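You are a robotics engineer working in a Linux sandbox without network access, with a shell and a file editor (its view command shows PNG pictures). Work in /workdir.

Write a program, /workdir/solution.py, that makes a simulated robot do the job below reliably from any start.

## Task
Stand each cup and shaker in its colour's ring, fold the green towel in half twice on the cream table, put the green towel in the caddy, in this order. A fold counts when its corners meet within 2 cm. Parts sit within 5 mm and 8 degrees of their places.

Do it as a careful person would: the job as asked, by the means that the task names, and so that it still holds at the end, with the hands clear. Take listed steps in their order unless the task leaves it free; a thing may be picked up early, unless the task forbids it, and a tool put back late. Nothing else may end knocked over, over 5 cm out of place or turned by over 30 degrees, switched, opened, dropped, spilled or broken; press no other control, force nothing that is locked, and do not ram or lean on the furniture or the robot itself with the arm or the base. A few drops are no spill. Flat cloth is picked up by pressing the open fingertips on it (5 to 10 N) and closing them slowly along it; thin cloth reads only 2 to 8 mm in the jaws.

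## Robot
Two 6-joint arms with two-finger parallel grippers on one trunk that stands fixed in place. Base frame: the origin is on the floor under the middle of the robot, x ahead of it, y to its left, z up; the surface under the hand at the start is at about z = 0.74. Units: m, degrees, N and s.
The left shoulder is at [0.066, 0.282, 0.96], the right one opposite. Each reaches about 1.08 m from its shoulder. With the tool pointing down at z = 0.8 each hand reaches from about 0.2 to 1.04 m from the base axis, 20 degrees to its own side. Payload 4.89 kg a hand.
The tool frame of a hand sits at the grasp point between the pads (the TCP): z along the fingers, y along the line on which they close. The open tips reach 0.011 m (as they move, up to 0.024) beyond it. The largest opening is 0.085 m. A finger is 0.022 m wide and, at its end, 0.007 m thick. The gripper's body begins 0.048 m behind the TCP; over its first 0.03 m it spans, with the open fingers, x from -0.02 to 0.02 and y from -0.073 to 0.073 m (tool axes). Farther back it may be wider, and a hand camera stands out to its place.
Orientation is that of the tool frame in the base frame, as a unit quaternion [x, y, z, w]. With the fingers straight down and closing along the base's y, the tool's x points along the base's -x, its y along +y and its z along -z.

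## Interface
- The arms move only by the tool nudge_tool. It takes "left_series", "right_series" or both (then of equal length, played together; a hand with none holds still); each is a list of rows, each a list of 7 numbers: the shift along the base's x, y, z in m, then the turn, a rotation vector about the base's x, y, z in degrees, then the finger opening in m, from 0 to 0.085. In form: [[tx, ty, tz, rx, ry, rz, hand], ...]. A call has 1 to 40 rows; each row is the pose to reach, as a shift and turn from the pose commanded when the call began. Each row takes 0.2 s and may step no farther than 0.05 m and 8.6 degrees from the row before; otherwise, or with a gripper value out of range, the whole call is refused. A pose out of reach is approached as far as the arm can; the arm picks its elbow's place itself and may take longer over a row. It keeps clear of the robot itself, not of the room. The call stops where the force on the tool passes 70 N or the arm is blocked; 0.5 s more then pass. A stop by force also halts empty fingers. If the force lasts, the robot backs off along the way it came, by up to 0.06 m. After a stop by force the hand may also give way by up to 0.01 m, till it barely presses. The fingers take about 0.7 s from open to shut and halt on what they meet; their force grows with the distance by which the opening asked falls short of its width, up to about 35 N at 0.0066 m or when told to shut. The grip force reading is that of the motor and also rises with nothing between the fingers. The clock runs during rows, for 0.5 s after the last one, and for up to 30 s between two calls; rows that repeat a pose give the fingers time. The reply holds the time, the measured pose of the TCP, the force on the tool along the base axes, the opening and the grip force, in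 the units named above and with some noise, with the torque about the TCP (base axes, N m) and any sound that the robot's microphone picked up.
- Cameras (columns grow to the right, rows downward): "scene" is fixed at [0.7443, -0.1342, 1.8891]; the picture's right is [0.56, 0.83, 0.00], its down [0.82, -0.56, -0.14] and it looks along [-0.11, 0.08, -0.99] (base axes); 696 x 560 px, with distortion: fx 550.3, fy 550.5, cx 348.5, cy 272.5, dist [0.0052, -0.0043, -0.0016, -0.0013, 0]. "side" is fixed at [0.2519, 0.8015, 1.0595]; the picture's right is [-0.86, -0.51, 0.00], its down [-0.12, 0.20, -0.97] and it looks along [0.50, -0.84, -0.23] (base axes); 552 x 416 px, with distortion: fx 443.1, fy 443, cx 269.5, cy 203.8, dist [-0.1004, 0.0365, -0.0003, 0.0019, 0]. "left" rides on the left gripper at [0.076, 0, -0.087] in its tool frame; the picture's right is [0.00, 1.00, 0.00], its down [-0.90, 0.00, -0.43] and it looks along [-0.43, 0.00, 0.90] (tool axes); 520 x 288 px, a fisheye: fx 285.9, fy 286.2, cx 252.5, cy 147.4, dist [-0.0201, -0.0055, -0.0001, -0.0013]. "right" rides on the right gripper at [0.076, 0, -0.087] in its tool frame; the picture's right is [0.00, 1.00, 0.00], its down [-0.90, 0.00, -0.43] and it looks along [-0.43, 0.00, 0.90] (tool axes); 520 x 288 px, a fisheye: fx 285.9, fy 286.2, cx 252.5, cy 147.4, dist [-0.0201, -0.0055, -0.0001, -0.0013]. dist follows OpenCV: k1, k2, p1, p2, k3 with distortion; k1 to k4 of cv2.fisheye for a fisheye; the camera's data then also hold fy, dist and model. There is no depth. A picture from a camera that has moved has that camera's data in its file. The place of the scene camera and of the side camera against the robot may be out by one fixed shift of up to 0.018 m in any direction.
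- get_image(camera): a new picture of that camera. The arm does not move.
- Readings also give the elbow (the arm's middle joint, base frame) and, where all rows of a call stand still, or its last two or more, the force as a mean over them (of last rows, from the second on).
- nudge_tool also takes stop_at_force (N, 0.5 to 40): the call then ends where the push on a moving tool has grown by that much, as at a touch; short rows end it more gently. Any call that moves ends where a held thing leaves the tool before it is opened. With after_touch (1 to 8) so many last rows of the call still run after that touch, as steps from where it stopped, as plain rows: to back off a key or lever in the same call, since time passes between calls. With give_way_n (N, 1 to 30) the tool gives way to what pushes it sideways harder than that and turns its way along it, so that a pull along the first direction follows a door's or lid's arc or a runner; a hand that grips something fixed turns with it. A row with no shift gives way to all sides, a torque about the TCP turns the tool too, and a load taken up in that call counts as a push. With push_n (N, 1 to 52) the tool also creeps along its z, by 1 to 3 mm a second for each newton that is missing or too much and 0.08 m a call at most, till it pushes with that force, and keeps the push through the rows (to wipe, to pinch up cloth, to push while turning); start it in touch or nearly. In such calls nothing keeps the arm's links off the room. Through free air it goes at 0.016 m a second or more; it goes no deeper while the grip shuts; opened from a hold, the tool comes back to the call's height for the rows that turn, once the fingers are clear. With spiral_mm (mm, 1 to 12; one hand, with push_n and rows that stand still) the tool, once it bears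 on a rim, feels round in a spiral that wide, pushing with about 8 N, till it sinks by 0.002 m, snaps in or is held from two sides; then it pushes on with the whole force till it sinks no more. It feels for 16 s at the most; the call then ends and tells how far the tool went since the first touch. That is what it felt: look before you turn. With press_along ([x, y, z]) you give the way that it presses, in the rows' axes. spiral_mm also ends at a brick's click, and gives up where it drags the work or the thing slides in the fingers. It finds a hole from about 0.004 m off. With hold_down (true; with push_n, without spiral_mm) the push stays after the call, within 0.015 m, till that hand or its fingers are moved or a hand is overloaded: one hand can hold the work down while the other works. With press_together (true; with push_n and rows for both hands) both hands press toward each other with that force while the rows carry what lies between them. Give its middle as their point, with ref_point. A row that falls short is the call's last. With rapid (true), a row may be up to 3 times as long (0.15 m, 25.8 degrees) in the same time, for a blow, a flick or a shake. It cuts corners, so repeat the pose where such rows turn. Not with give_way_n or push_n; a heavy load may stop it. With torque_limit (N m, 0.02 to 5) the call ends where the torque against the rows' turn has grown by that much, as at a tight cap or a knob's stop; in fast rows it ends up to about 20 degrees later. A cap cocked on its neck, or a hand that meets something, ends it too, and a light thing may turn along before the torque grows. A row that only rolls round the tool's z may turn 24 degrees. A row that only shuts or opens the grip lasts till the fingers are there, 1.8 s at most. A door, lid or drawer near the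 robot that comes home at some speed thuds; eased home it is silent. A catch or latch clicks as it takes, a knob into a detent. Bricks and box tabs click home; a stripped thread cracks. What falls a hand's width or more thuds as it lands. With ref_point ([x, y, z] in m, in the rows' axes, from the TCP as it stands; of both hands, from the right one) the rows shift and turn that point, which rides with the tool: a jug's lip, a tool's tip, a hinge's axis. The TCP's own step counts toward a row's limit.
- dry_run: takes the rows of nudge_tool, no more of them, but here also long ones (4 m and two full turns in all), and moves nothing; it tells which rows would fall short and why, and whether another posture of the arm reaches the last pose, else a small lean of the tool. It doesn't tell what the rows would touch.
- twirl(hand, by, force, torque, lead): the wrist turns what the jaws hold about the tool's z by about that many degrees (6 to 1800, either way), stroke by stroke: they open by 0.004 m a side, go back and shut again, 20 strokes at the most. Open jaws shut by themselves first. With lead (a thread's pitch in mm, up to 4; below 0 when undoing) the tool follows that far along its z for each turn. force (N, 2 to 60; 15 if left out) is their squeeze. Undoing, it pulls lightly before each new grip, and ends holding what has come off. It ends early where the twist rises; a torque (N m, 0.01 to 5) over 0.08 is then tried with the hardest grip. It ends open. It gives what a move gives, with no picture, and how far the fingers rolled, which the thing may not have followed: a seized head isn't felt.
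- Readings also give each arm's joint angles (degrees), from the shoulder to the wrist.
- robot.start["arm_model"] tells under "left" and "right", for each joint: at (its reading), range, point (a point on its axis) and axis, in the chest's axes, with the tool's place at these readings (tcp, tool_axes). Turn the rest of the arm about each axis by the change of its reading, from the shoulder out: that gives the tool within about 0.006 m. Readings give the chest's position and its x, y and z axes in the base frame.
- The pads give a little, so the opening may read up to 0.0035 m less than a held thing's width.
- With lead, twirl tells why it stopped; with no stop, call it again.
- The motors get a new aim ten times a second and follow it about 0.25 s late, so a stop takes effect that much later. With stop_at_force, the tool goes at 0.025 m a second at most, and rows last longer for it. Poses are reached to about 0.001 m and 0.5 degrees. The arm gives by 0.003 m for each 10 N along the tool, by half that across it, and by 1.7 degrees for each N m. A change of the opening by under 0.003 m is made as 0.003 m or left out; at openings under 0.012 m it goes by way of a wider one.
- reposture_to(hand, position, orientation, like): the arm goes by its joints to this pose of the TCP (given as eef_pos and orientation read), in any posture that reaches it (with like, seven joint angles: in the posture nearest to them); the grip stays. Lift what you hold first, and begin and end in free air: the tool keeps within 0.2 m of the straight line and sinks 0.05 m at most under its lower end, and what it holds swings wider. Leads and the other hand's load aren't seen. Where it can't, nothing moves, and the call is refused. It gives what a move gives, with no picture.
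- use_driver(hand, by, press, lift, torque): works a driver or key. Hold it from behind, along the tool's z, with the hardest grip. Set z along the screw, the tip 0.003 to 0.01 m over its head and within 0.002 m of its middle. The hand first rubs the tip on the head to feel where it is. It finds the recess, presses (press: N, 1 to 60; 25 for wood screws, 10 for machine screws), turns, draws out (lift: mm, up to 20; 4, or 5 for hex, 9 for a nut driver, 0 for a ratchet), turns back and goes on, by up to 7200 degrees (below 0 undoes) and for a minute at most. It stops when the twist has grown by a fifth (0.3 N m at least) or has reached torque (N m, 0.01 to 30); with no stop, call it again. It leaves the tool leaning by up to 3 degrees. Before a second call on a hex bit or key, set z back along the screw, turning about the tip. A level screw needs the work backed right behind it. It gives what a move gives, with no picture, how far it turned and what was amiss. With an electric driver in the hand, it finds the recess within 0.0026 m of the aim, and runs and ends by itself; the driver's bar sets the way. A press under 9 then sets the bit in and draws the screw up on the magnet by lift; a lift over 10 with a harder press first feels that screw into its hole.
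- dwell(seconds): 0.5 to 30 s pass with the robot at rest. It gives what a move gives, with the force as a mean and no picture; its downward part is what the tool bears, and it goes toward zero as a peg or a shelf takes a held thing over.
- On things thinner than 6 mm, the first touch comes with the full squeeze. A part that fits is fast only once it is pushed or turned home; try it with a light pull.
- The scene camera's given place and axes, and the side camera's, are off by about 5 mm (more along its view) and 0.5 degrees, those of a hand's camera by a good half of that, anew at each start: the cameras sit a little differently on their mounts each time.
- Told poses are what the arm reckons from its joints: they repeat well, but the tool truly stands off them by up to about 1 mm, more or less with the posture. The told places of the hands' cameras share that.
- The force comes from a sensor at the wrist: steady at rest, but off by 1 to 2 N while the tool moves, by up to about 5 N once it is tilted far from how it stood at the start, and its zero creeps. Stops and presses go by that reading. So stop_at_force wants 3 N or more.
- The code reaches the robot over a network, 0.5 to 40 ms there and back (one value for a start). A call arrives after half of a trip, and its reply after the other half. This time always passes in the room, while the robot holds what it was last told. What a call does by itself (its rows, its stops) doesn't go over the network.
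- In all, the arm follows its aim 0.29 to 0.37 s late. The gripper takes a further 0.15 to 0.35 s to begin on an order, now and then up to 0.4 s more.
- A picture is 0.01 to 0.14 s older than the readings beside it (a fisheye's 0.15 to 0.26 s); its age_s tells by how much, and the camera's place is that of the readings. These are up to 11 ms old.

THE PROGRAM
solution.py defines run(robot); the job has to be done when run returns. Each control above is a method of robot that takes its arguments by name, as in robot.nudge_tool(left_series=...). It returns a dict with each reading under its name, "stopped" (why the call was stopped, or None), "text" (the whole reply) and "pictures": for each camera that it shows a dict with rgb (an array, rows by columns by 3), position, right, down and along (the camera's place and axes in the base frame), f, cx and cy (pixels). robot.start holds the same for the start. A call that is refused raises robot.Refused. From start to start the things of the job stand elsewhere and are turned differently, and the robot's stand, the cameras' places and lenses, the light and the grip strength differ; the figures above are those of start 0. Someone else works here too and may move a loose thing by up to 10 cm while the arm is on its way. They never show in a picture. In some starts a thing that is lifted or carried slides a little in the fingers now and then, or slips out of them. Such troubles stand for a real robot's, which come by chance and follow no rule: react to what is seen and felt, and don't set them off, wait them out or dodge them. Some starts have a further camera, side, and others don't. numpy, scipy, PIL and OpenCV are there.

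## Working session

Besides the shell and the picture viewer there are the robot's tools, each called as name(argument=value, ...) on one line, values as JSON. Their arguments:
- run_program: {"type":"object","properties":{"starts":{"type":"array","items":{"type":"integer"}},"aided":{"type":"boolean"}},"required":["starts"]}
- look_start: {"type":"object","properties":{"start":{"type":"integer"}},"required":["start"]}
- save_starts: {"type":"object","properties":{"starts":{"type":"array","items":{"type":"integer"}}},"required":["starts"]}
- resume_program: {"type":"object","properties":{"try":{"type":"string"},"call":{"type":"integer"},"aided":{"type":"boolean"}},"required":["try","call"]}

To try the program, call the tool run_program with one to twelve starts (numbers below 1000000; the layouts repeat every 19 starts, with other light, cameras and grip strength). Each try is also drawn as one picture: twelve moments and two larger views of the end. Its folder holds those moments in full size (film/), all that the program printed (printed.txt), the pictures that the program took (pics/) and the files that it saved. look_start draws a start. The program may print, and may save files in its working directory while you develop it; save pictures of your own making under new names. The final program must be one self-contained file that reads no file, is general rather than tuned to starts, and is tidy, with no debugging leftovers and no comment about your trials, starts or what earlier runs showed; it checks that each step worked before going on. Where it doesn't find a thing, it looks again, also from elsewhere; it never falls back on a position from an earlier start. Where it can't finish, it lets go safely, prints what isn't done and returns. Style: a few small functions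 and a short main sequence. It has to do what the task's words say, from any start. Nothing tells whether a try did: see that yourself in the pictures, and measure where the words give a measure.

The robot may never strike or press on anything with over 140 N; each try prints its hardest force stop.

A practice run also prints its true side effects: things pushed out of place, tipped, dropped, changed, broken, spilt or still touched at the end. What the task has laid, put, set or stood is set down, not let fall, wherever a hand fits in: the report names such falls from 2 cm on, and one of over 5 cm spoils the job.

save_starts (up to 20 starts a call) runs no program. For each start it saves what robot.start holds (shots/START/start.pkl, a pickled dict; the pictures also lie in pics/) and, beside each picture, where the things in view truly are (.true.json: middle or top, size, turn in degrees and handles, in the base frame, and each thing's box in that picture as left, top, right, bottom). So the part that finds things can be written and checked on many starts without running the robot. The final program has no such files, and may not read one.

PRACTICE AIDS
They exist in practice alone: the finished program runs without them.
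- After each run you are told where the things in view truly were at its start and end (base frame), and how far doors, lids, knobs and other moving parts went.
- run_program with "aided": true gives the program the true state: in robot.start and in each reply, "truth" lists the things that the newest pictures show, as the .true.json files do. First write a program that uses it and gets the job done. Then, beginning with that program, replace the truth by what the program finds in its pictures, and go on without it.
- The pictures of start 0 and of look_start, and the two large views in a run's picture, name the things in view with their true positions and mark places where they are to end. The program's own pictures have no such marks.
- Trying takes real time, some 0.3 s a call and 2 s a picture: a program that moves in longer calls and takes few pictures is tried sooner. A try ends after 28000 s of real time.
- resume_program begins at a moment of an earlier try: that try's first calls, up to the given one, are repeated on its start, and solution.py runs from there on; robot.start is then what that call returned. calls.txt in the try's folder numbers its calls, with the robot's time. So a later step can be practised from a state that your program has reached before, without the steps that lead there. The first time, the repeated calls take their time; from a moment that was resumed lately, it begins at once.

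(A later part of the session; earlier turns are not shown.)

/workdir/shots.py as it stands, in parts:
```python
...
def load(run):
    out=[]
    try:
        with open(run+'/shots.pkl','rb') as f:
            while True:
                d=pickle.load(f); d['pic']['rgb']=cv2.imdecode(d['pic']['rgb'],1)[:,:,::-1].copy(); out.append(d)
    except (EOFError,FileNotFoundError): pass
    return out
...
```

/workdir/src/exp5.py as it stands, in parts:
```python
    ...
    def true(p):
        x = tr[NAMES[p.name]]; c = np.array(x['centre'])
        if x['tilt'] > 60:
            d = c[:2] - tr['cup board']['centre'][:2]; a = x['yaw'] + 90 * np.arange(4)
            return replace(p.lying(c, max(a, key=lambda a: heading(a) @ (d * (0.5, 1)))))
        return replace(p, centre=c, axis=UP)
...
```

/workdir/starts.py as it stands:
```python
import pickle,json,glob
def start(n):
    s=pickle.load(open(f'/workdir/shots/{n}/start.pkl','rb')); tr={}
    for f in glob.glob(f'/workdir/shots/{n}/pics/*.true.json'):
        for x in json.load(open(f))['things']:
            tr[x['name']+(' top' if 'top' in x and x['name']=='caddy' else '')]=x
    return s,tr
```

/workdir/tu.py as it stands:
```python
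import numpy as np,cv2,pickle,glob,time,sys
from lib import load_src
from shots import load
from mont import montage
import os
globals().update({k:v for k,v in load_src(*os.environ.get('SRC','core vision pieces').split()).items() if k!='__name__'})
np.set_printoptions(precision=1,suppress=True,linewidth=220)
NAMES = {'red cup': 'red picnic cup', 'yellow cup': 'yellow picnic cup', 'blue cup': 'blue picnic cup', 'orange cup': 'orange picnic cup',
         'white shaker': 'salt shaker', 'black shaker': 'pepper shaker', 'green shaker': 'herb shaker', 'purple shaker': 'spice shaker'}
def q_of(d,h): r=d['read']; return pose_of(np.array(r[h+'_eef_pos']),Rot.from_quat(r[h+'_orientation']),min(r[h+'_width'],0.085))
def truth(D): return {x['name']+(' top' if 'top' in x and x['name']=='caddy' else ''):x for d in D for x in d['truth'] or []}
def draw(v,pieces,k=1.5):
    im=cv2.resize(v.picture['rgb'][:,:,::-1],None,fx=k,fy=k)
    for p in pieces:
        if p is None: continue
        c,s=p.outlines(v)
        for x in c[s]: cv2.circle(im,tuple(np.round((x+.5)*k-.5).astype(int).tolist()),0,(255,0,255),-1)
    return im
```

```bash
cd /workdir; for s in 0 1 2 3 4 5 6 7 8 9 10 11; do echo "== $s"; grep -E "^(STATE|STOW|MISHAP|DONE|FAILED)" runs/014_start$s/log.txt | cut -c1-170; done
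```

```text
== 0
FAILED Traceback (most recent call last):
STATE 0 area 0.24 [15.0, 40.0, 12.0, 46.0] [-273.0, -143.0, -264.0, -108.0] true [-309.0, -250.0, -286.0, -240.0]
STATE 0 area 0.56 [1.0, 5.0, 31.0, 16.0] [35.0, -48.0, -221.0, -68.0] true [-55.0, -1.0, -21.0, -5.0]
STATE 0 area 1.00 [1.0, 1.0, 5.0, 2.0] [-13.0, 5.0, -5.0, -0.0] true [-8.0, 3.0, 3.0, 1.0]
STATE 1 area 1.07 [12.0, 1.0, 5.0, 25.0] [8.0, -19.0, 28.0, 31.0] true [14.0, 17.0, -11.0, 45.0]
STATE 2 area 1.12 [12.0, 13.0, 40.0, 1.0] [9.0, 29.0, 7.0, 7.0] true [1.0, -3.0, -43.0, 9.0, 2.0, -27.0, 40.0, 22.0]
STOW [-90.0, 110.0, -99.0, 115.0, 62.0, -116.0, 126.0, -109.0]
DONE towel 881.6
== 1
FAILED Traceback (most recent call last):
STATE 0 area 0.23 [34.0, 27.0, 5.0, 33.0] [-252.0, -177.0, -238.0, -144.0] true [-314.0, -250.0, -270.0, -199.0]
STATE 0 area 0.55 [1.0, 22.0, 16.0, 13.0] [71.0, -57.0, -225.0, -62.0] true [-76.0, -37.0, -12.0, -1.0]
STATE 0 area 0.95 [14.0, 9.0, 7.0, 7.0] [-24.0, -15.0, 3.0, -8.0] true [-33.0, 1.0, 6.0, -49.0]
STATE 0 area 0.85 [1.0, 2.0, 4.0, 0.0] [-13.0, -39.0, -2.0, -58.0] true [-0.0, -61.0, -14.0, -100.0]
STATE 0 area 0.86 [10.0, 3.0, 10.0, 35.0] [-17.0, -18.0, -6.0, -55.0] true [-8.0, -50.0, -12.0, -154.0]
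STATE 0 area 0.84 [1.0, 0.0, 11.0, 28.0] [-28.0, -41.0, -1.0, -50.0] true [-12.0, -51.0, -31.0, -105.0]
STATE 0 area 0.87 [0.0, 1.0, 10.0, 13.0] [-11.0, -47.0, 5.0, -43.0] true [-9.0, -59.0, -13.0, -76.0]
DONE towel 1384.2
== 2
FAILED Traceback (most recent call last):
STATE 0 area 0.23 [20.0, 33.0, 13.0, 16.0] [-262.0, -152.0, -273.0, -131.0] true [-309.0, -255.0, -286.0, -245.0]
STATE 0 area 0.55 [130.0, 120.0, 1.0, 4.0] [148.0, 44.0, -79.0, -164.0] true [-41.0, -41.0, -74.0, -273.0]
STATE 0 area 0.53 [7.0, 35.0, 1.0, 1.0] [39.0, -100.0, -91.0, -173.0] true [-3.0, -195.0, -64.0, -286.0]
STATE 0 area 0.50 [0.0, 25.0, 1.0, 10.0] [14.0, -128.0, -33.0, -193.0] true [-20.0, -204.0, -9.0, -247.0]
DONE towel 962.5
== 3
FAILED Traceback (most recent call last):
STATE 0 area 0.21 [23.0, 42.0, 7.0, 26.0] [-262.0, -155.0, -286.0, -131.0] true [-308.0, -262.0, -282.0, -258.0]
STATE 0 area 0.57 [27.0, 9.0, 164.0, 22.0] [126.0, -80.0, -98.0, -5.0] true [-46.0, -73.0, -19.0, -4.0]
STATE 0 area 0.83 [1.0, 5.0, 9.0, 20.0] [-24.0, -38.0, -4.0, -54.0] true [-31.0, -89.0, 4.0, -80.0]
STATE 0 area 0.56 [1.0, 1.0, 24.0, 28.0] [51.0, -82.0, -183.0, -70.0] true [-47.0, -32.0, -18.0, -2.0]
DONE towel 948.9
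== 4
FAILED Traceback (most recent call last):
STATE 0 area 0.23 [9.0, 19.0, 11.0, 37.0] [-256.0, -137.0, -283.0, -151.0] true [-315.0, -221.0, -218.0, -211.0]
STATE 0 area 0.57 [3.0, 1.0, 25.0, 10.0] [70.0, -72.0, -207.0, -53.0] true [-27.0, 1.0, -22.0, -29.0]
STATE 0 area 0.40 [8.0, 38.0, 152.0, 6.0] [124.0, 306.0, -303.0, -52.0] true [-54.0, -15.0, -129.0, -107.0]
STATE 0 area 0.79 [1.0, 1.0, 1.0, 1.0] [-37.0, -80.0, -25.0, -34.0] true [-24.0, -50.0, -21.0, -81.0]
STATE 0 area 0.67 [2.0, 13.0, 6.0, 17.0] [54.0, 17.0, -14.0, -257.0] true [-37.0, -210.0, -6.0, 5.0]
DONE towel 1161.2
== 5
FAILED Traceback (most recent call last):
STATE 0 area 0.23 [8.0, 41.0, 14.0, 42.0] [-284.0, -135.0, -250.0, -146.0] true [-350.0, -252.0, -282.0, -202.0]
STATE 0 area 0.55 [2.0, 1.0, 10.0, 11.0] [67.0, -61.0, -224.0, -67.0] true [-15.0, -5.0, -22.0, -2.0]
STATE 0 area 0.91 [12.0, 1.0, 7.0, 2.0] [-11.0, -36.0, -0.0, -27.0] true [-4.0, -54.0, 6.0, -70.0]
STATE 0 area 0.80 [9.0, 5.0, 8.0, 4.0] [-27.0, -63.0, 6.0, -57.0] true [5.0, -127.0, -3.0, -116.0]
STATE 0 area 0.71 [2.0, 10.0, 6.0, 4.0] [-13.0, -97.0, 5.0, -90.0] true [-8.0, -164.0, 4.0, -134.0]
MISHAP the towel slipped
STATE 0 area 0.58 [30.0, 7.0, 8.0, 7.0] [63.0, -238.0, -75.0, 3.0] true [-59.0, -137.0, -46.0, -33.0]
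DONE towel 1581.1
== 6
FAILED Traceback (most recent call last):
STATE 0 area 0.23 [11.0, 33.0, 16.0, 39.0] [-297.0, -160.0, -241.0, -124.0] true [-328.0, -255.0, -290.0, -220.0]
STATE 0 area 0.55 [1.0, 29.0, 1.0, 62.0] [98.0, -10.0, -82.0, -247.0] true [-25.0, -55.0, -66.0, -157.0]
MISHAP the towel slipped
STATE 0 area 0.48 [28.0, 119.0, 1429.0, 14.0] [214.0, 1744.0, 1067.0, -43.0] true [-85.0, -79.0, -66.0, -17.0]
DONE towel 1053.8
== 7
FAILED Traceback (most recent call last):
STATE 0 area 0.25 [11.0, 43.0, 17.0, 45.0] [-273.0, -143.0, -233.0, -125.0] true [-328.0, -254.0, -280.0, -215.0]
STATE 0 area 0.57 [2.0, 1.0, 8.0, 42.0] [40.0, -63.0, -197.0, -71.0] true [-15.0, -10.0, -43.0, -8.0]
MISHAP the towel was not caught
STATE 0 area 0.55 [8.0, 16.0, 1.0, 2.0] [43.0, -127.0, -201.0, -25.0] true [-97.0, -171.0, -26.0, -6.0]
STATE 0 area 0.98 [3.0, 1.0, 7.0, 8.0] [-22.0, -8.0, 7.0, -1.0] true [6.0, 5.0, -24.0, -2.0]
STATE 1 area 0.99 [3.0, 9.0, 15.0, 8.0] [8.0, -13.0, 2.0, 1.0] true [-18.0, 24.0, -16.0, 20.0]
STATE 2 area 0.95 [17.0, 2.0, 6.0, 5.0] [-16.0, -7.0, -12.0, 12.0] true [28.0, 21.0, -11.0, 7.0, -7.0, -16.0, -9.0, -12.0]
STOW [18.0, 21.0, -9.0, 8.0, -14.0, -13.0, 4.0, -16.0]
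DONE towel 1106.7
== 8
FAILED Traceback (most recent call last):
STATE 0 area 0.23 [13.0, 43.0, 10.0, 18.0] [-271.0, -147.0, -253.0, -143.0] true [-317.0, -256.0, -248.0, -210.0]
STATE 0 area 0.58 [1.0, 3.0, 8.0, 19.0] [81.0, -57.0, -215.0, -54.0] true [-27.0, -32.0, -36.0, -10.0]
STATE 0 area 0.89 [2.0, 0.0, 6.0, 8.0] [-21.0, -28.0, 2.0, -36.0] true [-11.0, -67.0, 6.0, -70.0]
STATE 0 area 0.90 [1.0, 2.0, 4.0, 7.0] [-11.0, -32.0, 4.0, -34.0] true [5.0, -61.0, -8.0, -53.0]
STATE 0 area 0.90 [1.0, 4.0, 9.0, 15.0] [-14.0, -33.0, 1.0, -29.0] true [-16.0, -67.0, -13.0, -72.0]
STATE 0 area 0.86 [16.0, 5.0, 7.0, 5.0] [-13.0, -33.0, 3.0, -54.0] true [7.0, -80.0, -19.0, -79.0]
STATE 0 area 0.89 [1.0, 11.0, 4.0, 8.0] [-4.0, -40.0, -14.0, -26.0] true [-14.0, -98.0, -17.0, -60.0]
DONE towel 1080.6
== 9
FAILED Traceback (most recent call last):
STATE 0 area 0.24 [27.0, 43.0, 4.0, 21.0] [-252.0, -168.0, -249.0, -130.0] true [-311.0, -261.0, -257.0, -209.0]
STATE 0 area 0.56 [3.0, 5.0, 144.0, 13.0] [97.0, -114.0, -45.0, -64.0] true [-16.0, -14.0, -21.0, -3.0]
STATE 0 area 1.00 [1.0, 1.0, 5.0, 6.0] [-15.0, 8.0, 2.0, -6.0] true [-5.0, 9.0, 0.0, -1.0]
STATE 1 area 1.05 [1.0, 2.0, 2.0, 1.0] [7.0, 1.0, 9.0, 4.0] true [0.0, 4.0, -2.0, 5.0]
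STATE 2 area 1.04 [2.0, 1.0, 5.0, 4.0] [-3.0, 4.0, 1.0, 4.0] true [-4.0, 6.0, -6.0, -1.0, 1.0, -4.0, 9.0, -2.0]
STOW [-3.0, -6.0, -5.0, -1.0, -2.0, 1.0, 8.0, 6.0]
DONE towel 1052.9
== 10
FAILED Traceback (most recent call last):
STATE 0 area 0.23 [15.0, 35.0, 15.0, 37.0] [-288.0, -157.0, -235.0, -138.0] true [-305.0, -254.0, -279.0, -230.0]
STATE 0 area 0.57 [1.0, 5.0, 9.0, 35.0] [59.0, -52.0, -187.0, -87.0] true [-34.0, -31.0, -15.0, -5.0]
STATE 0 area 0.87 [1.0, 4.0, 2.0, 12.0] [-29.0, -26.0, -1.0, -46.0] true [-15.0, -49.0, 6.0, -99.0]
STATE 0 area 0.55 [7.0, 1.0, 1.0, 1.0] [43.0, -90.0, -172.0, -97.0] true [-1.0, -66.0, -67.0, -133.0]
DONE towel 1520.1
== 11
FAILED Traceback (most recent call last):
STATE 0 area 0.23 [16.0, 29.0, 10.0, 8.0] [-251.0, -159.0, -269.0, -165.0] true [-319.0, -263.0, -253.0, -217.0]
STATE 0 area 0.56 [3.0, 3.0, 0.0, 8.0] [78.0, -52.0, -238.0, -63.0] true [-21.0, -15.0, -20.0, -5.0]
STATE 0 area 0.99 [1.0, 1.0, 6.0, 7.0] [-19.0, 4.0, -1.0, -1.0] true [-11.0, 3.0, 6.0, -16.0]
STATE 1 area 0.97 [4.0, 5.0, 4.0, 1.0] [7.0, -30.0, 8.0, 4.0] true [-40.0, 25.0, -2.0, 4.0]
STATE 2 area 0.98 [5.0, 7.0, 3.0, 3.0] [-13.0, 5.0, -7.0, 4.0] true [-16.0, 20.0, -7.0, -21.0, 11.0, -3.0, 12.0, 4.0]
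STOW [-6.0, -1.0, -28.0, -19.0, -17.0, -12.0, 50.0, 30.0]
DONE towel 1191.7
```

```bash
cd /workdir; for r in runs/015_start*; do echo "== $r"; awk '/^#[0-9]+ (nudge|dwell)/{t=$3; rl=$4} /^SAMPLE/{match($0,/.after.*/); print t, rl, substr($0,RSTART,140)} /^FOLD|^STOW|^MISHAP/{print t, substr($0,1,150)}' $r/log.txt | head -8; done; tail -3 runs/009_start1/log.txt | cut -c1-150;  tail -3 runs/008_start1/log.txt | cut -c1-150; head -3 runs/008_start1/log.txt | cut -c1-150
```

```text
== runs/015_start12
t=267.5 real=1033 'after': [-93.0, -130.0, -118.0, 6.0], 'area': 0.78, 'z': [7.0, 14.0, 16.0, 0.0], 'n': 146}
t=303.3 MISHAP the towel slipped
t=416.7 real=1629 'after': [-11.0, -6.0, 2.0, -28.0], 'area': 0.17, 'z': [1.0, 19.0, 0.0, 0.0], 'n': 226}
t=420.1 MISHAP the arms were stopped on their way
t=470.1 real=1824 'after': [-6.0, -64.0, 0.0, -49.0], 'area': 0.11, 'z': [0.0, 4.0, 0.0, 0.0], 'n': 266}
t=473.5 MISHAP the arms were stopped on their way
t=485.0 MISHAP the arms were stopped on their way
t=540.5 real=2010 'after': [-2.0, -12.0, -11.0, -7.0], 'area': 0.95, 'z': [1.0, 6.0, 5.0, 2.0], 'n': 314}
== runs/015_start13
t=272.2 real=1183 'after': [-251.0, -46.0, -74.0, -119.0], 'area': 0.69, 'z': [0.0, 0.0, 3.0, 0.0], 'n': 153}
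t=322.7 real=1346 'after': [-233.0, -29.0, -68.0, -124.0], 'area': 0.7, 'z': [0.0, 2.0, 3.0, 0.0], 'n': 182}
t=349.0 MISHAP the towel slipped
== runs/015_start14
t=204.5 real=749 'after': [0.0, -36.0, -8.0, 2.0], 'area': 0.95, 'z': [3.0, 0.0, 9.0, 0.0], 'n': 111}
t=243.1 real=883 'after': [-36.0, -14.0, 6.0, -5.0], 'area': 0.98, 'z': [12.0, 0.0, 0.0, 0.0], 'n': 137}
t=280.5 MISHAP the towel was not caught
t=483.2 real=1957 'after': [-24.0, -7.0, 2.0, -30.0], 'area': 0.92, 'z': [0.0, 7.0, 4.0, 2.0], 'n': 275}
t=518.7 MISHAP the towel slipped
t=650.6 MISHAP the towel slipped
== runs/015_start15
t=191.1 real=753 'after': [-66.0, -74.0, -26.0, -3.0], 'area': 0.88, 'z': [0.0, 0.0, 0.0, 0.0], 'n': 100}
t=236.3 real=927 'after': [-50.0, -68.0, -47.0, -14.0], 'area': 0.87, 'z': [2.0, 0.0, 0.0, 0.0], 'n': 128}
t=273.1 MISHAP the towel was not caught
t=406.8 real=1622 'after': [-16.0, -129.0, -37.0, 2.0], 'area': 0.88, 'z': [0.0, 12.0, 0.0, 0.0], 'n': 223}
t=460.6 real=1860 'after': [-48.0, -138.0, -104.0, -29.0], 'area': 0.8, 'z': [0.0, 0.0, 0.0, 0.0], 'n': 257}
t=499.8 MISHAP the towel slipped
t=616.1 real=2441 'after': [-13.0, -97.0, -58.0, -17.0], 'area': 0.86, 'z': [2.0, 0.0, 0.0, 10.0], 'n': 343}
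== runs/015_start16
t=229.6 real=876 'after': [-46.0, -15.0, -53.0, -81.0], 'area': 0.91, 'z': [0.0, 0.0, 0.0, 11.0], 'n': 127}
t=286.4 real=1084 'after': [-43.0, -35.0, -20.0, -47.0], 'area': 0.93, 'z': [0.0, 0.0, 0.0, 14.0], 'n': 161}
t=348.8 real=1280 'after': [-41.0, -25.0, -12.0, -42.0], 'area': 0.9, 'z': [0.0, 0.0, 0.0, 17.0], 'n': 193}
t=404.5 real=1465 'after': [-292.0, -29.0, -218.0, -112.0], 'area': 0.38, 'z': [14.0, 0.0, 0.0, 5.0], 'n': 227}
t=614.1 real=2313 'after': [-16.0, -78.0, -39.0, -87.0], 'area': 0.85, 'z': [0.0, 0.0, 0.0, 0.0], 'n': 341}
== runs/015_start17
t=145.5 real=508 'after': [-22.0, -53.0, 1.0, -32.0], 'area': 0.82, 'z': [3.0, 0.0, 1.0, 0.0], 'n': 79}
t=188.1 real=663 'after': [5.0, -29.0, -14.0, -2.0], 'area': 0.95, 'z': [3.0, 0.0, 14.0, 0.0], 'n': 107}
t=244.1 real=852 'after': [-16.0, -14.0, 4.0, -1.0], 'area': 0.96, 'z': [14.0, 14.0, 7.0, 0.0], 'n': 138}
t=285.6 real=994 'after': [1.0, -31.0, -33.0, 3.0], 'area': 0.97, 'z': [7.0, 10.0, 15.0, 0.0], 'n': 166}
t=343.7 real=1186 'after': [-18.0, -50.0, 1.0, 3.0], 'area': 0.92, 'z': [7.0, 14.0, 9.0, 0.0], 'n': 200}
t=387.0 MISHAP the towel was not caught
t=501.4 real=1752 'after': [-32.0, -12.0, -3.0, -40.0], 'area': 0.94, 'z': [4.0, 0.0, 6.0, 0.0], 'n': 289}
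t=538.7 real=1888 'after': [-24.0, -25.0, -32.0, -19.0], 'area': 0.91, 'z': [4.0, 0.0, 8.0, 0.0], 'n': 314}
== runs/015_start18
t=150.8 real=535 'after': [-14.0, -9.0, 3.0, -13.0], 'area': 0.97, 'z': [22.0, 0.0, 0.0, 0.0], 'n': 84}
t=201.1 real=711 'after': [-5.0, -2.0, -10.0, -19.0], 'area': 0.95, 'z': [16.0, 0.0, 10.0, 0.0], 'n': 116}
t=263.7 real=912 'after': [-270.0, -23.0, -189.0, -8.0], 'area': 0.36, 'z': [18.0, 7.0, 12.0, 0.0], 'n': 156}
== runs/015_start19
t=155.6 real=547 'after': [0.0, -96.0, -7.0, -4.0], 'area': 0.45, 'z': [1.0, 0.0, 0.0, 0.0], 'n': 83}
t=159.0 MISHAP the arms were stopped on their way
t=229.7 real=775 'after': [-4.0, -63.0, -24.0, -1.0], 'area': 0.96, 'z': [6.0, 0.0, 19.0, 2.0], 'n': 127}
t=296.7 MISHAP the towel was not caught
t=540.3 real=2024 'after': [-39.0, -48.0, -59.0, -78.0], 'area': 0.49, 'z': [1.0, 0.0, 9.0, 0.0], 'n': 307}
t=543.6 MISHAP the arms were stopped on their way
t=601.2 real=2193 'after': [2.0, -35.0, -56.0, -80.0], 'area': 0.86, 'z': [4.0, 2.0, 15.0, 0.0], 'n': 346}
t=656.2 MISHAP the towel was not caught
== runs/015_start20
t=135.2 MISHAP the towel was not caught
t=530.9 real=2363 'after': [-31.0, -109.0, -28.0, -96.0], 'area': 0.52, 'z': [8.0, 0.0, 0.0, 0.0], 'n': 278}
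t=533.1 MISHAP the arms were stopped on their way
t=610.5 real=2632 'after': [1.0, 1.0, -25.0, -23.0], 'area': 0.98, 'z': [0.0, 0.0, 0.0, 0.0], 'n': 328}
t=614.8 MISHAP the arms were stopped on their way
== runs/015_start21
t=220.5 MISHAP the towel slipped
t=415.6 real=1704 'after': [-58.0, -174.0, -151.0, -89.0], 'area': 0.74, 'z': [13.0, 0.0, 2.0, 0.0], 'n': 209}
t=437.1 MISHAP the towel slipped
== runs/015_start27
t=267.9 real=990 'after': [-92.0, -178.0, -5.0, -62.0], 'area': 0.77, 'z': [5.0, 0.0, 4.0, 1.0], 'n': 145}
t=299.1 MISHAP the towel slipped
t=498.2 real=1926 'after': [-25.0, -9.0, 3.0, -19.0], 'area': 0.49, 'z': [10.0, 3.0, 0.0, 3.0], 'n': 269}
t=500.2 MISHAP the arms were stopped on their way
t=566.7 real=2109 'after': [-1.0, -4.0, -12.0, -9.0], 'area': 0.94, 'z': [3.0, 3.0, 10.0, 3.0], 'n': 317}
t=608.4 FOLD 0 {'way': 315, 'opening': 0.04, 'inset': 0.018, 'stroke': 0.0} [4.0, 6.0, 2.0, 9.0]
t=641.6 FOLD 1 {'way': 0, 'opening': 0.05, 'inset': 0.03, 'stroke': 0.0} [37.0, -5.0, -2.0, -19.0, -17.0, 4.0, -17.0, 18.0]
t=682.0 STOW [0.0, -5.0, -6.0, -15.0, -7.0, 4.0, 12.0, 15.0]
== runs/015_start30
t=415.1 real=1791 'after': [-13.0, -58.0, -82.0, -26.0], 'area': 0.35, 'z': [2.0, 0.0, 44.0, 0.0], 'n': 215}
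t=418.8 MISHAP the arms were stopped on their way
t=491.2 real=2072 'after': [-29.0, -92.0, -86.0, -24.0], 'area': 0.78, 'z': [8.0, 1.0, 19.0, 0.0], 'n': 262}
t=530.9 real=2225 'after': [0.0, -23.0, -9.0, 5.0], 'area': 0.98, 'z': [6.0, 10.0, 17.0, 0.0], 'n': 290}
t=551.1 MISHAP the towel slipped
#92 nudge t=199.7 real=396   | l [0.5142, 0.2053, 0.7736] F[-0.1, 0.1, 0.7] w0.0405
#93 nudge t=201.1 real=401   | l [0.5138, 0.2057, 0.8728] F[0.4, -0.2, -0.6] w0.0405
END 1798292740.3383
#90 nudge t=194.5 real=439   | l [0.54, 0.1928, 0.7727] F[0.6, 0.2, 0.3] w0.0396
#91 nudge t=195.9 real=444   | l [0.5394, 0.192, 0.8725] F[0.4, -0.6, -0.3] w0.0396
END 1798292298.6497
K 1 1798291855.164
== T
#1 nudge t=84.5 real=6   | l [0.4007, 0.3005, 0.9499] F[0.1, -0.1, 0.3] w0.0000 | r [0.4, -0.2997, 0.9495] F[0.4, 0.3, 0.0] w0.0000
```

```bash
cd /workdir; python3 - <<'E'
import json,numpy as np
for s in range(19):
    t=json.load(open(f'shots/{s}/pics/000_scene.true.json'))
    t=t if isinstance(t,list) else t.get('things',t)
    x=[x for x in t if x['name']=='green towel'][0]
    if s==0: print(x)
    c=np.array(x['own_corners']); m=np.array(x['centre']); a=np.arctan2(*(c[1]+c[2]-c[0]-c[3])[1::-1])
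    R=np.array([[np.cos(a),np.sin(a)],[-np.sin(a),np.cos(a)]])
    print(s,np.round(m,2),round(np.degrees(a)),np.round(np.c_[(c-m)[:,:2]@R.T,c[:,2]-0.74]*1e3).astype(int).tolist())
E
HALF=0.16 python3 tw.py 4 400 "n<8 and 'left' in cams" '015_start*'
```

```text
{'name': 'green towel', 'centre': [0.666, 0.052, 0.762], 'corners': [[0.562, 0.011, 0.753], [0.753, -0.022, 0.742], [0.751, 0.119, 0.763], [0.605, 0.182, 0.741]], 'top_z': 0.814, 'own_corners': [[0.666, 0.12, 0.741], [0.765, -0.012, 0.743], [0.693, 0.018, 0.794], [0.605, 0.182, 0.741]], 'lies_open': 0.24, 'box': [352, 204, 456, 319]}
0 [0.67 0.05 0.76] -58 [[-57, 36, 1], [107, 50, 3], [43, 5, 54], [-142, 18, 1]]
1 [ 0.7  -0.05  0.76] -67 [[-55, 70, 1], [102, 55, 2], [58, -9, 70], [-143, -24, 2]]
2 [ 0.66 -0.09  0.76] -75 [[-58, 47, 1], [104, 58, 4], [49, 10, 43], [-137, 21, 1]]
3 [ 0.73 -0.14  0.76] -65 [[-63, 40, 6], [100, 57, 6], [58, 6, 53], [-130, 23, 1]]
4 [ 0.71 -0.08  0.76] -41 [[-61, 44, 8], [94, 64, 3], [96, -44, 19], [-156, -24, 1]]
5 [ 0.71 -0.01  0.76] -51 [[-40, 65, 1], [90, 65, 5], [54, -3, 51], [-135, -3, 2]]
6 [ 0.72 -0.1   0.76] -81 [[-54, 66, 1], [90, 61, 5], [41, 8, 59], [-141, 3, 1]]
7 [0.69 0.01 0.76] -55 [[-43, 56, 6], [101, 57, 4], [48, 5, 46], [-144, 6, 1]]
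8 [ 0.68 -0.03  0.76] -79 [[-55, 49, 7], [100, 53, 2], [65, -10, 61], [-159, -6, 1]]
9 [0.66 0.01 0.76] -43 [[-56, 65, 1], [105, 57, 4], [57, 11, 51], [-158, 3, 1]]
10 [0.65 0.02 0.76] -42 [[-66, 51, 1], [101, 51, 4], [39, 10, 49], [-151, 9, 1]]
11 [0.74 0.01 0.76] -37 [[-55, 59, 10], [98, 59, 3], [70, 0, 53], [-149, 0, 1]]
12 [ 0.79 -0.07  0.76] -67 [[-42, 67, 11], [99, 63, 4], [58, -18, 81], [-157, -22, 1]]
13 [ 0.8  -0.2   0.76] -54 [[-58, 49, 1], [104, 63, 3], [18, -3, 57], [-155, 11, 1]]
14 [ 0.71 -0.02  0.76] -93 [[-61, 45, 8], [89, 80, 3], [90, -65, 1], [-147, -29, 1]]
15 [ 0.64 -0.16  0.76] -91 [[-62, 49, 1], [98, 73, 4], [39, 1, 68], [-153, 26, 1]]
16 [0.73 0.09 0.76] -77 [[-59, 38, 1], [104, 46, 4], [54, 4, 51], [-133, 12, 1]]
17 [ 0.66 -0.05  0.76] -42 [[-53, 51, 1], [110, 47, 4], [47, -1, 60], [-158, -4, 1]]
18 [ 0.73 -0.    0.76] -86 [[-39, 72, 26], [102, 60, 3], [63, 7, 51], [-149, -5, 1]]Traceback (most recent call last):
  File "/workdir/tw.py", line 41, in <module>
    montage('v/o.png',ims,int(sys.argv[1]),int(sys.argv[2])); print(len(ims))
    ~~~~~~~^^^^^^^^^^^^^^^^^^^^^^^^^^^^^^^^^^^^^^^^^^^^^^^^^
  File "/workdir/mont.py", line 14, in montage
    cv2.imwrite(out,np.vstack(rows))
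                    ~~~~~~~~~^^^^^^
    return _nx.concatenate(arrs, 0, dtype=dtype, casting=casting)
           ~~~~~~~~~~~~~~~^^^^^^^^^^^^^^^^^^^^^^^^^^^^^^^^^^^^^^^
ValueError: need at least one array to concatenate
```

View /workdir/v/o.png

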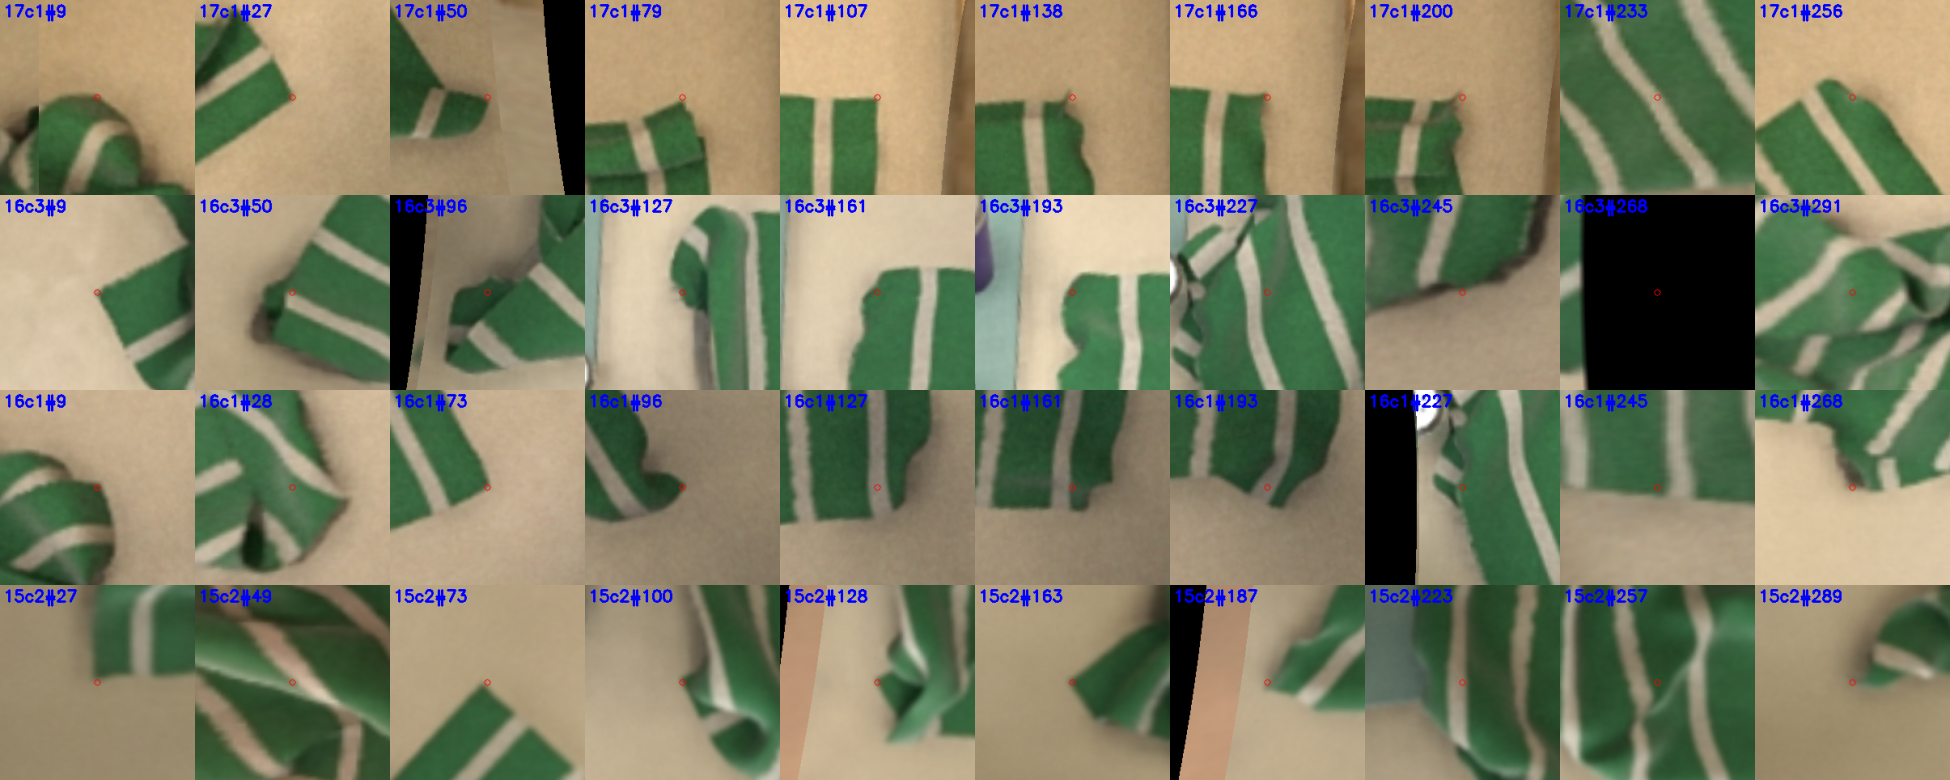

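```bash
cd /workdir; HALF=0.17 python3 tw.py 4 460 "n<12 and 'left' in cams" '015_start*'
```

```text
12
```

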